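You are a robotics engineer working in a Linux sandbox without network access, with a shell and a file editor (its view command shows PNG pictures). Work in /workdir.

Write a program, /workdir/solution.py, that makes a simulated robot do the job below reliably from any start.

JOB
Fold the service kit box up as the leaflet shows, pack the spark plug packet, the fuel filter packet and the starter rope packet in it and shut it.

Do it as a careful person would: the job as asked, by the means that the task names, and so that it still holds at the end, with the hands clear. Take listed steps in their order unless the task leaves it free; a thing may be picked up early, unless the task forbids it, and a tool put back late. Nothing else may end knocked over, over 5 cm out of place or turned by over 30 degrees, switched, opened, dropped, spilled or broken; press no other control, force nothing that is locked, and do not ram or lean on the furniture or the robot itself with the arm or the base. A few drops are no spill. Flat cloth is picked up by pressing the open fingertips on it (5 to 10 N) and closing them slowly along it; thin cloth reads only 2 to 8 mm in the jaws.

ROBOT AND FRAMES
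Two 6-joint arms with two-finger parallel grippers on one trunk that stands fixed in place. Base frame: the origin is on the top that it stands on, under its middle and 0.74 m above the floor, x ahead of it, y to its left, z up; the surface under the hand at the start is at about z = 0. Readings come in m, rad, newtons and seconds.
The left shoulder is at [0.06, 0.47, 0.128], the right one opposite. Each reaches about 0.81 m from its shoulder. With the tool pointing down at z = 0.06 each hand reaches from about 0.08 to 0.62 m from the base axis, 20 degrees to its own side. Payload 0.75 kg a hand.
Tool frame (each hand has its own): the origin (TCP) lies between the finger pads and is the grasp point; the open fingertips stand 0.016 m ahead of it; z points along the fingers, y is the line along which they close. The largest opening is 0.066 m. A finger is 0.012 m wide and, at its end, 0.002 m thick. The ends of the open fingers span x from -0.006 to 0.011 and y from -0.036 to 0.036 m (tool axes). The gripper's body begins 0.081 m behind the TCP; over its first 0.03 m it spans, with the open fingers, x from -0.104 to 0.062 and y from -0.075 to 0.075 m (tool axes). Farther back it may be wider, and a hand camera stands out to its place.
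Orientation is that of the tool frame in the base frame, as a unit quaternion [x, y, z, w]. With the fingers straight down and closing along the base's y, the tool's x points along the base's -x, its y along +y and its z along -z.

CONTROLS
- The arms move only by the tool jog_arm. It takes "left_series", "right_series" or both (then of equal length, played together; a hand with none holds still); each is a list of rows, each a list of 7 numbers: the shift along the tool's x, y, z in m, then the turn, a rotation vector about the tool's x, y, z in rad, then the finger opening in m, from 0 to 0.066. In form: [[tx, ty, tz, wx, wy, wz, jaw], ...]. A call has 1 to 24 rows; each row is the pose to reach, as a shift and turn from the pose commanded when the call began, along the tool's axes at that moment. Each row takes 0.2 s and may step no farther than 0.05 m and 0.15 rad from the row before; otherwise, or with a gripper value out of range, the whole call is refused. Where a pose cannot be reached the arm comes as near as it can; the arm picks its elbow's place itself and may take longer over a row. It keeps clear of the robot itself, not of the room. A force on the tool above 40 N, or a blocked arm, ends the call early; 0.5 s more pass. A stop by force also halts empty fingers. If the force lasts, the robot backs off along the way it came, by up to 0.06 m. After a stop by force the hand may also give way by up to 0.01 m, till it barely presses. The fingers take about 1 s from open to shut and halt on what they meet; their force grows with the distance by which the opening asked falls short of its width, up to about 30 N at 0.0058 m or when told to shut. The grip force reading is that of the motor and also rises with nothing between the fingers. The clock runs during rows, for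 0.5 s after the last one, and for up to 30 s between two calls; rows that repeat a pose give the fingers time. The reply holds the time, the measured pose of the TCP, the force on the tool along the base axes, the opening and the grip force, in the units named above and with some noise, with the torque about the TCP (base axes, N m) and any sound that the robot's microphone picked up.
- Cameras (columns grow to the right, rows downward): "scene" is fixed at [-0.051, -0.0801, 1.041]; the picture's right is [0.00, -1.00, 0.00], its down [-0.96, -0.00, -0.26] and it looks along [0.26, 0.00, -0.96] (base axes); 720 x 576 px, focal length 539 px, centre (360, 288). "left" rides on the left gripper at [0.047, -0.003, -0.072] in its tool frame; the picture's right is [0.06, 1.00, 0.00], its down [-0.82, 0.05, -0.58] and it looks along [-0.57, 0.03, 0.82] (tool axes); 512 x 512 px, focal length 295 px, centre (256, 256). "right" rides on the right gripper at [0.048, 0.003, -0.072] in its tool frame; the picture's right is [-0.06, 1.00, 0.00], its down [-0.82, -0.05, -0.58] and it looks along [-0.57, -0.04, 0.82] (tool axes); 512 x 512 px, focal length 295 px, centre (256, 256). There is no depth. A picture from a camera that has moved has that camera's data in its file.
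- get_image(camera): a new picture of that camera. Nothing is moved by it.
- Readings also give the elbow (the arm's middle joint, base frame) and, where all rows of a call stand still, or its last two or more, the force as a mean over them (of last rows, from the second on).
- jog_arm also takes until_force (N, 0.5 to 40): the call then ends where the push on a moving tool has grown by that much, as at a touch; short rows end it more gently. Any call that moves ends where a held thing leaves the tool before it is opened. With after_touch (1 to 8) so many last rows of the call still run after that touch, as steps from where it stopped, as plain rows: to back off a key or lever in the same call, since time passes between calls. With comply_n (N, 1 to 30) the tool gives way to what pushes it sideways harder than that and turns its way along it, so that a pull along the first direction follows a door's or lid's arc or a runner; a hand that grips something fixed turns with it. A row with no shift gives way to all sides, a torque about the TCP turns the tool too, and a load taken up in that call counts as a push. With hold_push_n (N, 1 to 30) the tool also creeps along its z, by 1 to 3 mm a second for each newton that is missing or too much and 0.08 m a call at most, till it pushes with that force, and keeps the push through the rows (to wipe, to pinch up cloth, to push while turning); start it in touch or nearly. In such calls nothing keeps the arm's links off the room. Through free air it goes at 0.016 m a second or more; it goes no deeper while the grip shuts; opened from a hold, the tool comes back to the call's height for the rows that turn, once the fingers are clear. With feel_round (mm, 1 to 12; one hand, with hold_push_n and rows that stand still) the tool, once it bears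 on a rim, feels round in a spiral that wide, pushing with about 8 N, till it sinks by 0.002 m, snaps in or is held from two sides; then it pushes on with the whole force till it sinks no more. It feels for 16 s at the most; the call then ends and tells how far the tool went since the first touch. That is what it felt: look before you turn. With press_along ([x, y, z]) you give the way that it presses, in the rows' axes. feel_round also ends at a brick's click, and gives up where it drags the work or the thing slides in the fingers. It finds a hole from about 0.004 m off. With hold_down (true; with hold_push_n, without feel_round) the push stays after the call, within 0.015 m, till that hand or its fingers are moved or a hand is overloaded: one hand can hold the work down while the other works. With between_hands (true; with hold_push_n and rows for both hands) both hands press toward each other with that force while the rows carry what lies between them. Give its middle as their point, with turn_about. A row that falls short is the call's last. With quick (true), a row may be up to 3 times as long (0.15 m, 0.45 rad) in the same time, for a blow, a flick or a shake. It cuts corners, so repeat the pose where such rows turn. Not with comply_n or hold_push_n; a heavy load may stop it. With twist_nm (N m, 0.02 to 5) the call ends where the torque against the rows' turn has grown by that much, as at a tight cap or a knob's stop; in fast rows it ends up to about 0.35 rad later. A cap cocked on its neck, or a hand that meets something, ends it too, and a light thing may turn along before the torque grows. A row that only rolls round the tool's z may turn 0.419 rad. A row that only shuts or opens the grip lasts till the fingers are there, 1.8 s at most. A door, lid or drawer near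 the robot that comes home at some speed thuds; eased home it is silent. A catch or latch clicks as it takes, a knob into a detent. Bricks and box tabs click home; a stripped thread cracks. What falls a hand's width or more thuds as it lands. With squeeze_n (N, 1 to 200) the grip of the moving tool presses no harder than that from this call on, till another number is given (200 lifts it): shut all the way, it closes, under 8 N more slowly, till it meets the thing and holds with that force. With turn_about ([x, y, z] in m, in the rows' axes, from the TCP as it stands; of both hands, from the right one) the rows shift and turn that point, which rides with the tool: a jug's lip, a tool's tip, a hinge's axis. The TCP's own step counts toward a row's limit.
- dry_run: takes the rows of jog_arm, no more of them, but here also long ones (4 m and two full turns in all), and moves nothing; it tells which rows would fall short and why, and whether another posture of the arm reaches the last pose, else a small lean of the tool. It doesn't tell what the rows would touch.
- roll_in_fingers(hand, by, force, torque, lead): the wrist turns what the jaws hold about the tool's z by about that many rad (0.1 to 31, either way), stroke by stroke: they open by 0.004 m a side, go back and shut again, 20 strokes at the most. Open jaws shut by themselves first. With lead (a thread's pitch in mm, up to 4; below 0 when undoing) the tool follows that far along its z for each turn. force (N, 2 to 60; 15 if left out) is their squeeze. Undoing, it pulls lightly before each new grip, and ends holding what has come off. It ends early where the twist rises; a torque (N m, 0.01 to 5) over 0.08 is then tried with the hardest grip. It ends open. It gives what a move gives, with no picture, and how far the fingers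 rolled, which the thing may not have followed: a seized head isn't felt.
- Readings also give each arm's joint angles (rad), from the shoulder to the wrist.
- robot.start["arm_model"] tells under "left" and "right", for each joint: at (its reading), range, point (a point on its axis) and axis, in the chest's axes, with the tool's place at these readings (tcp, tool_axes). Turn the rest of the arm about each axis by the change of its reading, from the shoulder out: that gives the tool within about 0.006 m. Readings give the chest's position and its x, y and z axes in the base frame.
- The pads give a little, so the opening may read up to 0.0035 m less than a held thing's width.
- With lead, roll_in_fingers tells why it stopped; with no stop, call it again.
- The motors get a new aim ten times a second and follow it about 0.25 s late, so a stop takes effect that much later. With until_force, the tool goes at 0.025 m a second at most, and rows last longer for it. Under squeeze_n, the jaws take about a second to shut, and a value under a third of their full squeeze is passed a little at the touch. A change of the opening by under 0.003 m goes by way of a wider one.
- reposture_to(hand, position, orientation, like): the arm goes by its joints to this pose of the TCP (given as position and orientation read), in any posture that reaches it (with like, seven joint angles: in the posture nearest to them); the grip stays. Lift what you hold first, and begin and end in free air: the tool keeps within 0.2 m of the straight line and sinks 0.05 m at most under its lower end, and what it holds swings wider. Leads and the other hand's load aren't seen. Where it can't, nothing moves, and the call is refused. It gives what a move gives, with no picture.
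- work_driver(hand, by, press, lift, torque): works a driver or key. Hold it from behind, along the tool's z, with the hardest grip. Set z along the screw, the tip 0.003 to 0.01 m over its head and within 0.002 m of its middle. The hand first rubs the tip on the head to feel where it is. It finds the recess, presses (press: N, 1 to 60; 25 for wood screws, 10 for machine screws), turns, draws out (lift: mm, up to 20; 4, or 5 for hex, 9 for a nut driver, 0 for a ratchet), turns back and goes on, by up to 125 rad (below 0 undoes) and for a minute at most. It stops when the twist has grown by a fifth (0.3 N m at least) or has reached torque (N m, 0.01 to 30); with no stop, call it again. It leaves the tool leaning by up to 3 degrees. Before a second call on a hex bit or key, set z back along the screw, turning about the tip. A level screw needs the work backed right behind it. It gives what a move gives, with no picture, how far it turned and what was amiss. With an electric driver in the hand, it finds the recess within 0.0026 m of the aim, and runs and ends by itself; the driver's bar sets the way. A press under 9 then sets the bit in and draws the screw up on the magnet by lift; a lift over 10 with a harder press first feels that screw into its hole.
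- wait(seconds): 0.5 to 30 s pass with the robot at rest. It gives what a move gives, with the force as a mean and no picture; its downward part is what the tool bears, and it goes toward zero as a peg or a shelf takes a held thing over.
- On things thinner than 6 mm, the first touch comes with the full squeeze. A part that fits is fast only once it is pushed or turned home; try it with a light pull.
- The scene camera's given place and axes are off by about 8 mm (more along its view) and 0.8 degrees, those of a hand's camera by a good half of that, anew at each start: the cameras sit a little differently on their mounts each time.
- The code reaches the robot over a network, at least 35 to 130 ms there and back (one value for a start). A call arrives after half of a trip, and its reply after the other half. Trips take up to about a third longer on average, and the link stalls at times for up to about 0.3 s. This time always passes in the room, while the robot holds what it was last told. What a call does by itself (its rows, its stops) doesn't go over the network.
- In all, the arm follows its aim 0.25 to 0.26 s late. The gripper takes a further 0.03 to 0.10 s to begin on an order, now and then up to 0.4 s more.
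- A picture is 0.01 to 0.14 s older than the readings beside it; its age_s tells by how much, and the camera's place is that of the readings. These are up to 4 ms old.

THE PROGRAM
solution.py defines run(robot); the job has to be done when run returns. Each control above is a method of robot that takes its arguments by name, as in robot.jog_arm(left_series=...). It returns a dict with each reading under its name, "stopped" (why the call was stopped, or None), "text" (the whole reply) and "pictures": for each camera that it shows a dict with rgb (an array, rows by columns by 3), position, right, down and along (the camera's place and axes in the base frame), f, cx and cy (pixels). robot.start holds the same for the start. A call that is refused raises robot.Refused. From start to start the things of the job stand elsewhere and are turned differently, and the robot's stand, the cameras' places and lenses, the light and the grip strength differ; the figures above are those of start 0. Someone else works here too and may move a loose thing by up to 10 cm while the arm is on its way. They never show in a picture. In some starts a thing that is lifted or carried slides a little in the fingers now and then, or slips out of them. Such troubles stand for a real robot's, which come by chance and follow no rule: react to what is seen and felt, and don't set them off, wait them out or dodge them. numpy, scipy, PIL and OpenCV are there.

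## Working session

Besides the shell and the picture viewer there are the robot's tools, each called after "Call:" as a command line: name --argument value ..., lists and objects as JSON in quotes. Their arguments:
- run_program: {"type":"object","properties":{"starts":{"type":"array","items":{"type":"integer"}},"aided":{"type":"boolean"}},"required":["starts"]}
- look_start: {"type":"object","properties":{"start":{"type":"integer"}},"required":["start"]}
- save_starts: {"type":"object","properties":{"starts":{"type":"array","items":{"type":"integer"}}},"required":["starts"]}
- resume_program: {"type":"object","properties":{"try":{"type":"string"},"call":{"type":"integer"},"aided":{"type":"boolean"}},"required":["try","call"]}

Start 0 reads:
t: 0.0
left_position: [0.2895, -0.0083, 0.2055]
left_orientation: [0.001, 1.0, 0.007, -0.003]
left_contact_force: [0.5, -1.4, 0.2]
left_ft_torque: [0.03, -0.02, -0.02]
left_grip_width: 0.0661
left_finger_force: 0.0
left_joint angles: [1.122, 0.777, 0.0, 0.436, 0.0, 1.944, 1.121]
left_elbow: [0.171, 0.2422, 0.2964]
right_position: [0.3365, -0.4192, 0.2449]
right_orientation: [-0.002, 1.0, 0.0, -0.003]
right_contact_force: [-1.1, 0.7, 0.4]
right_ft_torque: [0.03, -0.03, 0.03]
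right_grip_width: 0.0662
right_finger_force: 0.0
right_joint angles: [0.182, -0.253, 0.0, 1.787, 0.0, 1.614, 0.178]
right_elbow: [0.043, -0.4754, 0.4347]
chest position: [0.0, 0.0001, 0.128]
chest axes: [[1.0, 0.0, 0.0], [0.0, 1.0, 0.0], [0.0, 0.0, 1.0]]
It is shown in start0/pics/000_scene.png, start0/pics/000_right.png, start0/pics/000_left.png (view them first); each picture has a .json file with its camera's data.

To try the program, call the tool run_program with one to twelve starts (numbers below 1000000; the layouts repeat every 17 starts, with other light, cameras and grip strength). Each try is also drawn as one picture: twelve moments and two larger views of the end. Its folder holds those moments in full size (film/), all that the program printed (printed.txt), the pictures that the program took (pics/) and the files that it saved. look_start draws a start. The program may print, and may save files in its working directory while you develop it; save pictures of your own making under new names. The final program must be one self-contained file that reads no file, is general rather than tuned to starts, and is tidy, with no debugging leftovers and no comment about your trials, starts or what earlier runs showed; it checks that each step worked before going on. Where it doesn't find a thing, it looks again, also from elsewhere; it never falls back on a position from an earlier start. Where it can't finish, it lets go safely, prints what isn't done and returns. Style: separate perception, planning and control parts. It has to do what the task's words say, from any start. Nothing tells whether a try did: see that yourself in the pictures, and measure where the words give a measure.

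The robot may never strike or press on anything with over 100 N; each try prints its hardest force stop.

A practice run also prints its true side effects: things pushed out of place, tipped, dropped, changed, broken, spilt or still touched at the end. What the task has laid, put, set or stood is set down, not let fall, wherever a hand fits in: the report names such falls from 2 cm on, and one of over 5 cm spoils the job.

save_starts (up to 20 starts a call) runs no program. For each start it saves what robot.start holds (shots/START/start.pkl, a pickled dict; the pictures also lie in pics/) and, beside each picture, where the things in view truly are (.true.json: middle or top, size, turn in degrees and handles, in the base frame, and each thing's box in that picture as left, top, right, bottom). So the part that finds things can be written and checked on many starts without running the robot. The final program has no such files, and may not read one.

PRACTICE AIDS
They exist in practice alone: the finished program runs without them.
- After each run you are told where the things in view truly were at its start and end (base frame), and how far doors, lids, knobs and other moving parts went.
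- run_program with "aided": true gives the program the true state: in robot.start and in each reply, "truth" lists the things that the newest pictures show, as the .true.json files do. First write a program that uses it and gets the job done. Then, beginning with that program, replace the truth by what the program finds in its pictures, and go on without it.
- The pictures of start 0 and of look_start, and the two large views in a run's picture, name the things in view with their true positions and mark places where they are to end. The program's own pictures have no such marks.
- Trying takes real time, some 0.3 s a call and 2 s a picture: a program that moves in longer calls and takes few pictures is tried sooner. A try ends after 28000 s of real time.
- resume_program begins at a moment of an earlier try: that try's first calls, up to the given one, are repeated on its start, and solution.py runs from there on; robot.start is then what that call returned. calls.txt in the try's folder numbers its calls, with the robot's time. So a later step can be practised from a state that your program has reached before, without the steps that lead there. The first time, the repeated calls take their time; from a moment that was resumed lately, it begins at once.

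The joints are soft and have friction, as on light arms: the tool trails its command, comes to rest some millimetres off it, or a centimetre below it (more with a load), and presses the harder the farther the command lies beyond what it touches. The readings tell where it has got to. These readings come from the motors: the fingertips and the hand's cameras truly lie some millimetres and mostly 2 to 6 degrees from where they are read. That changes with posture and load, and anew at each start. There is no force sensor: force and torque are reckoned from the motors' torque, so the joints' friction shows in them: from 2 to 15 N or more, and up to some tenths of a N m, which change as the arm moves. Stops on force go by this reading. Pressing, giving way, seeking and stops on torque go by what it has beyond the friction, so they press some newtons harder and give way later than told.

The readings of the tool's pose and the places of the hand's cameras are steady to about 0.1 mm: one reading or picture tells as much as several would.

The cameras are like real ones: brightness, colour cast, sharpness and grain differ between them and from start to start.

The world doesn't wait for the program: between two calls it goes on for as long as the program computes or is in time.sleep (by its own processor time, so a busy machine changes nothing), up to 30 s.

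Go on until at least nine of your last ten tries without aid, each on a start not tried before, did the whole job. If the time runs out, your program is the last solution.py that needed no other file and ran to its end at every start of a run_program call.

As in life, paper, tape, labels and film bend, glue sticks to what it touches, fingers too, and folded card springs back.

```bash
cd /workdir; ls -laR . | head -50; cat start0/pics/*.json; nproc; free -g; python3 -V
```

```text
.:
total 16
drwxr-xr-x  4 agent agent 4096 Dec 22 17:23 .
drwxr-xr-x 22 root  root  4096 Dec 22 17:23 ..
drwxr-xr-x  2 agent agent 4096 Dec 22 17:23 pics
drwxr-xr-x  3 agent agent 4096 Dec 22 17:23 start0

./pics:
total 8
drwxr-xr-x 2 agent agent 4096 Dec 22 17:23 .
drwxr-xr-x 4 agent agent 4096 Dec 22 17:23 ..

./start0:
total 12
drwxr-xr-x 3 agent agent 4096 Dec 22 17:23 .
drwxr-xr-x 4 agent agent 4096 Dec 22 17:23 ..
drwxr-xr-x 2 agent agent 4096 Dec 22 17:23 pics

./start0/pics:
total 1124
drwxr-xr-x 2 agent agent   4096 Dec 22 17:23 .
drwxr-xr-x 3 agent agent   4096 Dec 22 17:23 ..
-rw-r--r-- 1 agent agent    195 Jan  1  1970 000_left.json
-rw-r--r-- 1 agent agent 301788 Jan  1  1970 000_left.png
-rw-r--r-- 1 agent agent    201 Jan  1  1970 000_right.json
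-rw-r--r-- 1 agent agent 305395 Jan  1  1970 000_right.png
-rw-r--r-- 1 agent agent    195 Jan  1  1970 000_scene.json
-rw-r--r-- 1 agent agent 519984 Jan  1  1970 000_scene.png
{"position": [0.2434, -0.0124, 0.2778], "right": [-0.0581, 0.9982, 0.0136], "down": [0.821, 0.04, 0.5695], "along": [0.568, 0.0443, -0.8218], "f": 295.1, "cx": 256.0, "cy": 256.0, "age_s": 0.038}{"position": [0.2897, -0.4161, 0.3166], "right": [0.0568, 0.9984, -0.0023], "down": [0.8203, -0.0453, 0.5701], "along": [0.5692, -0.0342, -0.8216], "f": 295.1, "cx": 256.0, "cy": 256.0, "age_s": 0.038}{"position": [-0.051, -0.0801, 1.041], "right": [0.0015, -1.0, 0.0], "down": [-0.9649, -0.0015, -0.2626], "along": [0.2626, 0.0004, -0.9649], "f": 539.2, "cx": 360.0, "cy": 288.0, "age_s": 0.041}2
               total        used        free      shared  buff/cache   available
Mem:               3           0           3           0           0           3
Swap:              0           0           0
Python 3.13.15
```

View /workdir/start0/pics/000_scene.png

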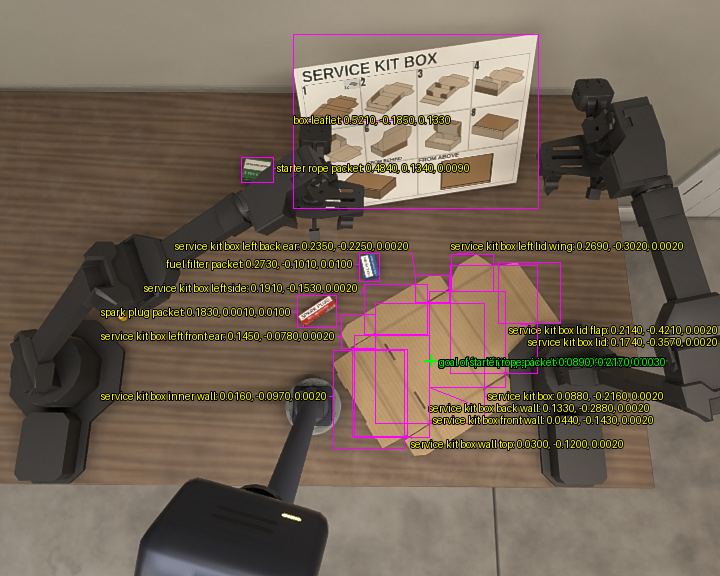

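View /workdir/start0/pics/000_right.png

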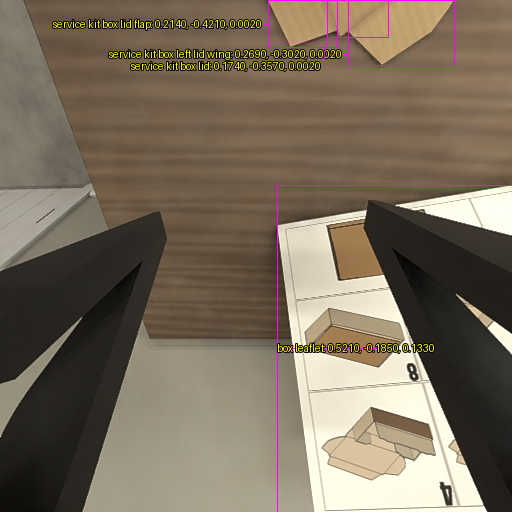

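View /workdir/start0/pics/000_left.png

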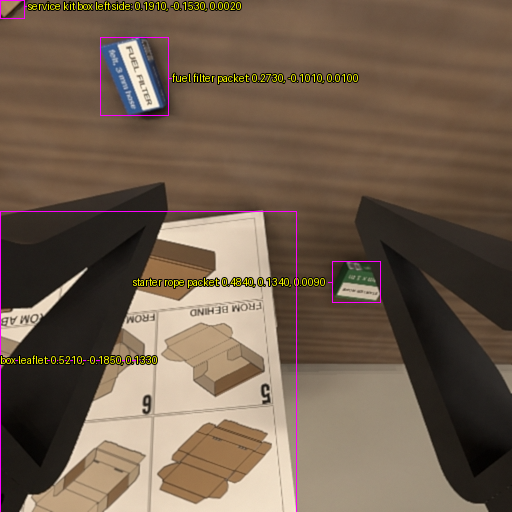

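Call:
save_starts --starts '[0,1,2,3,4,5,6,7,8,9,10,11,12,13,14,15,16]'

```text
shots/0: start.pkl, pics/000_scene.true.json, pics/000_right.true.json, pics/000_left.true.json
shots/1: start.pkl, pics/000_scene.true.json, pics/000_right.true.json, pics/000_left.true.json
shots/2: start.pkl, pics/000_scene.true.json, pics/000_right.true.json, pics/000_left.true.json
shots/3: start.pkl, pics/000_scene.true.json, pics/000_right.true.json, pics/000_left.true.json
shots/4: start.pkl, pics/000_scene.true.json, pics/000_right.true.json, pics/000_left.true.json
shots/5: start.pkl, pics/000_scene.true.json, pics/000_right.true.json, pics/000_left.true.json
shots/6: start.pkl, pics/000_scene.true.json, pics/000_right.true.json, pics/000_left.true.json
shots/7: start.pkl, pics/000_scene.true.json, pics/000_right.true.json, pics/000_left.true.json
shots/8: start.pkl, pics/000_scene.true.json, pics/000_right.true.json, pics/000_left.true.json
shots/9: start.pkl, pics/000_scene.true.json, pics/000_right.true.json, pics/000_left.true.json
shots/10: start.pkl, pics/000_scene.true.json, pics/000_right.true.json, pics/000_left.true.json
shots/11: start.pkl, pics/000_scene.true.json, pics/000_right.true.json, pics/000_left.true.json
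shots/12: start.pkl, pics/000_scene.true.json, pics/000_right.true.json, pics/000_left.true.json
shots/13: start.pkl, pics/000_scene.true.json, pics/000_right.true.json, pics/000_left.true.json
shots/14: start.pkl, pics/000_scene.true.json, pics/000_right.true.json, pics/000_left.true.json
shots/15: start.pkl, pics/000_scene.true.json, pics/000_right.true.json, pics/000_left.true.json
shots/16: start.pkl, pics/000_scene.true.json, pics/000_right.true.json, pics/000_left.true.json
```

```bash
cd /workdir; ls -R shots/0; cat shots/0/pics/000_scene.true.json; python3 -c "
import pickle
s=pickle.load(open('shots/0/start.pkl','rb'))
for k,v in s.items():
    if k=='pictures':
        for c,p in v.items(): print(c,{a:(b.shape if a=='rgb' else b) for a,b in p.items()})
    else: print(k,v)
"; pip list 2>/dev/null
```

```text
shots/0:
pics
start.pkl

shots/0/pics:
000_left.json
000_left.png
000_left.true.json
000_right.json
000_right.png
000_right.true.json
000_scene.json
000_scene.png
000_scene.true.json
{"time_s": 0.0, "things": [{"name": "service kit box", "centre": [0.088, -0.216, 0.002], "size": [0.193, 0.123, 0.003], "yaw": -149.0, "tilt": 0, "foot_top_z": [0.0, 0.003], "box": [375, 303, 484, 423]}, {"name": "spark plug packet", "centre": [0.183, 0.001, 0.01], "size": [0.075, 0.022, 0.02], "yaw": -55.0, "tilt": 0, "foot_top_z": [0.0, 0.02], "box": [297, 295, 336, 327]}, {"name": "service kit box inside", "top": [0.089, -0.217, 0.003], "size": [0.166, 0.086], "yaw": -149.0}, {"name": "fuel filter packet", "centre": [0.273, -0.101, 0.01], "size": [0.046, 0.03, 0.02], "yaw": 14.0, "tilt": 0, "foot_top_z": [0.0, 0.02], "box": [359, 253, 379, 281]}, {"name": "starter rope packet", "centre": [0.484, 0.134, 0.009], "size": [0.056, 0.046, 0.018], "yaw": -99.0, "tilt": 0, "foot_top_z":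 [0.0, 0.018], "box": [241, 157, 273, 182]}, {"name": "service kit box left front ear", "centre": [0.145, -0.078, 0.002], "handles": [[0.125, -0.064, 0.002]], "moves": "turns", "axis": [0.85, 0.52, 0.0], "pivot": [0.161, -0.103, 0.002], "now": -0.0, "shut_open": [90.0, 0.0], "box": [341, 314, 375, 348]}, {"name": "service kit box left side", "centre": [0.191, -0.153, 0.002], "moves": "turns", "axis": [0.52, -0.85, 0.0], "pivot": [0.17, -0.165, 0.002], "now": 0.0, "shut_open": [90.0, 0.0], "box": [364, 284, 427, 334]}, {"name": "service kit box lid flap", "centre": [0.214, -0.421, 0.002], "handles": [[0.22, -0.431, 0.002]], "moves": "turns", "axis": [-0.85, -0.52, 0.0], "pivot": [0.204, -0.405, 0.002], "now": 0.0, "shut_open": [90.0, 0.0], "box": [498, 262, 560, 323]}, {"name": "service kit box left lid wing", "centre": [0.269, -0.302, 0.002], "handles": [[0.287, -0.304, 0.002]], "moves": "turns", "axis": [0.52, -0.85, 0.0], "pivot": [0.253, -0.309, 0.002], "now": 0.0, "shut_open": [90.0, 0.0], "box": [451, 254, 493, 291]}, {"name": "service kit box lid", "centre": [0.174, -0.357, 0.002], "moves": "turns", "axis": [-0.85, -0.52, 0.0], "pivot": [0.145, -0.308, 0.002], "now": -0.0, "shut_open": [90.0, 0.0], "box": [450, 265, 537, 373]}, {"name": "service kit box left back ear", "centre": [0.235, -0.225, 0.002], "handles": [[0.237, -0.247, 0.002]], "moves": "turns", "axis": [-0.85, -0.52, 0.0], "pivot": [0.222, -0.202, 0.002], "now": 0.0, "shut_open": [90.0, 0.0], "box": [415, 275, 449, 302]}, {"name": "box leaflet", "centre": [0.521, -0.185, 0.133], "size": [0.42, 0.193, 0.265], "yaw": -80.0, "tilt": 0, "foot_top_z": [0.0, 0.265], "box": [293, 34, 538, 208]}, {"name": "service kit box back wall", "centre": [0.133, -0.288, 0.002], "moves": "turns", "axis": [-0.85, -0.52, 0.0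], "pivot": [0.12, -0.268, 0.002], "now": -0.0, "shut_open": [90.0, 0.0], "box": [429, 291, 505, 387]}, {"name": "service kit box front wall", "centre": [0.044, -0.143, 0.002], "moves": "turns", "axis": [0.85, 0.52, 0.0], "pivot": [0.056, -0.163, 0.002], "now": -0.0, "shut_open": [90.0, 0.0], "box": [354, 335, 429, 437]}, {"name": "service kit box wall top", "centre": [0.03, -0.12, 0.002], "moves": "turns", "axis": [0.85, 0.52, 0.0], "pivot": [0.031, -0.123, 0.002], "now": -0.0, "shut_open": [90.0, 0.0], "box": [352, 349, 407, 436]}, {"name": "service kit box inner wall", "centre": [0.016, -0.097, 0.002], "handles": [[0.008, -0.085, 0.002]], "moves": "turns", "axis": [0.85, 0.52, 0.0], "pivot": [0.028, -0.117, 0.002], "now": -0.0, "shut_open": [90.0, 0.0], "box": [333, 350, 404, 448]}]}stopped None
text t: 0.0
left_position: [0.2895, -0.0083, 0.2055]
left_orientation: [0.001, 1.0, 0.007, -0.003]
left_contact_force: [0.5, -1.4, 0.2]
left_ft_torque: [0.03, -0.02, -0.02]
left_grip_width: 0.0661
left_finger_force: 0.0
left_joint angles: [1.122, 0.777, 0.0, 0.436, 0.0, 1.944, 1.121]
left_elbow: [0.171, 0.2422, 0.2964]
right_position: [0.3365, -0.4192, 0.2449]
right_orientation: [-0.002, 1.0, 0.0, -0.003]
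right_contact_force: [-1.1, 0.7, 0.4]
right_ft_torque: [0.03, -0.03, 0.03]
right_grip_width: 0.0662
right_finger_force: 0.0
right_joint angles: [0.182, -0.253, 0.0, 1.787, 0.0, 1.614, 0.178]
right_elbow: [0.043, -0.4754, 0.4347]
chest position: [0.0, 0.0001, 0.128]
chest axes: [[1.0, 0.0, 0.0], [0.0, 1.0, 0.0], [0.0, 0.0, 1.0]]
t 0.0
left_position [0.2895, -0.0083, 0.2055]
left_orientation [0.001, 1.0, 0.007, -0.003]
left_contact_force [0.5, -1.4, 0.2]
left_ft_torque [0.03, -0.02, -0.02]
left_grip_width 0.0661
left_finger_force 0.0
left_joint angles [1.122, 0.777, 0.0, 0.436, 0.0, 1.944, 1.121]
left_elbow [0.171, 0.2422, 0.2964]
right_position [0.3365, -0.4192, 0.2449]
right_orientation [-0.002, 1.0, 0.0, -0.003]
right_contact_force [-1.1, 0.7, 0.4]
right_ft_torque [0.03, -0.03, 0.03]
right_grip_width 0.0662
right_finger_force 0.0
right_joint angles [0.182, -0.253, 0.0, 1.787, 0.0, 1.614, 0.178]
right_elbow [0.043, -0.4754, 0.4347]
chest position [0.0, 0.0001, 0.128]
chest axes [[1.0, 0.0, 0.0], [0.0, 1.0, 0.0], [0.0, 0.0, 1.0]]
scene {'position': array([-0.051 , -0.0801,  1.041 ]), 'right': array([ 0.0015, -1.    ,  0.    ]), 'down': array([-0.9649, -0.0015, -0.2626]), 'along': array([ 2.626e-01,  4.000e-04, -9.649e-01]), 'f': 539.2, 'cx': 360.0, 'cy': 288.0, 'age_s': 0.041, 'rgb': (576, 720, 3)}
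right {'position': array([ 0.2897, -0.4161,  0.3166]), 'right': array([ 0.0568,  0.9984, -0.0023]), 'down': array([ 0.8203, -0.0453,  0.5701]), 'along': array([ 0.5692, -0.0342, -0.8216]), 'f': 295.1, 'cx': 256.0, 'cy': 256.0, 'age_s': 0.038, 'rgb': (512, 512, 3)}
left {'position': array([ 0.2434, -0.0124,  0.2778]), 'right': array([-0.0581,  0.9982,  0.0136]), 'down': array([0.821 , 0.04  , 0.5695]), 'along': array([ 0.568 ,  0.0443, -0.8218]), 'f': 295.1, 'cx': 256.0, 'cy': 256.0, 'age_s': 0.038, 'rgb': (512, 512, 3)}
arm_model {'left': {'at': [1.12277, 0.77685, 0.0, 0.43668, 0.0007, 1.94395, 1.1205], 'range': [[-3.05433, 3.05433], [-1.81514, 1.22173], [0.0, 0.0], [0.03491, 3.10669], [-3.05433, 3.05433], [-1.8326, 2.19911], [-3.05433, 3.05433]], 'point': [[0.06, 0.47, -0.048], [0.06, 0.47, 0.0], [0.06, 0.47, 0.0], [0.1695, 0.2422, 0.1722], [0.2507, 0.0733, 0.2422], [0.2913, -0.0111, 0.2772], [0.2905, -0.0097, 0.1724]], 'axis': [[0.0, 0.0, -1.0], [0.9013, 0.4332, 0.0], [0.0, 0.0, 0.0], [0.9013, 0.4332, 0.0], [-0.4059, 0.8444, -0.3498], [0.9014, 0.433, -0.0007], [0.0075, -0.014, 0.9999]], 'slides': [False, False, False, False, False, False, False], 'tcp': [0.2898, -0.0083, 0.0775], 'tool_axes': [[-1.0, 0.0017, 0.0067], [0.0018, 0.9999, 0.014], [-0.0067, 0.014, -0.9999]]}, 'right': {'at': [0.18134, -0.25377, 0.0, 1.78704, 0.00017, 1.61426, 0.17785], 'range': [[-3.05433, 3.05433], [-1.81514, 1.22173], [0.0, 0.0], [0.03491, 3.10669], [-3.05433, 3.05433], [-1.8326, 2.19911], [-3.05433, 3.05433]], 'point': [[0.06, -0.47, -0.048], [0.06, -0.47, 0.0], [0.06, -0.47, 0.0], [0.0426, -0.4732, 0.3054], [0.2392, -0.4371, 0.3129], [0.3375, -0.4191, 0.3166], [0.3369, -0.4192, 0.2119]], 'axis': [[0.0, 0.0, 1.0], [-0.1804, 0.9836, 0.0], [0.0, 0.0, 0.0], [-0.1804, 0.9836, 0.0], [0.9829, 0.1803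, 0.0376], [-0.1804, 0.9836, 0.0002], [-0.0059, -0.0009, -1.0]], 'slides': [False, False, False, False, False, False, False], 'tcp': [0.3364, -0.4193, 0.1169], 'tool_axes': [[-1.0, -0.0027, 0.0051], [-0.0027, 1.0, -0.0008], [-0.0051, -0.0009, -1.0]]}}
```

```bash
cd /workdir; mkdir -p v; python3 -c "
import pickle,numpy as np,cv2
ims=[]
for i in range(17):
    s=pickle.load(open(f'shots/{i}/start.pkl','rb'))
    im=s['pictures']['scene']['rgb'][:,:,::-1].copy()
    cv2.putText(im,str(i),(10,40),0,1.2,(0,255,255),2)
    ims.append(im)
ims.append(np.zeros_like(ims[0]))
for k in range(3):
    a=ims[6*k:6*k+6]
    cv2.imwrite(f'v/all{k}.png',np.vstack([np.hstack(a[:3]),np.hstack(a[3:])]))
"
```

```text
(no output)
```

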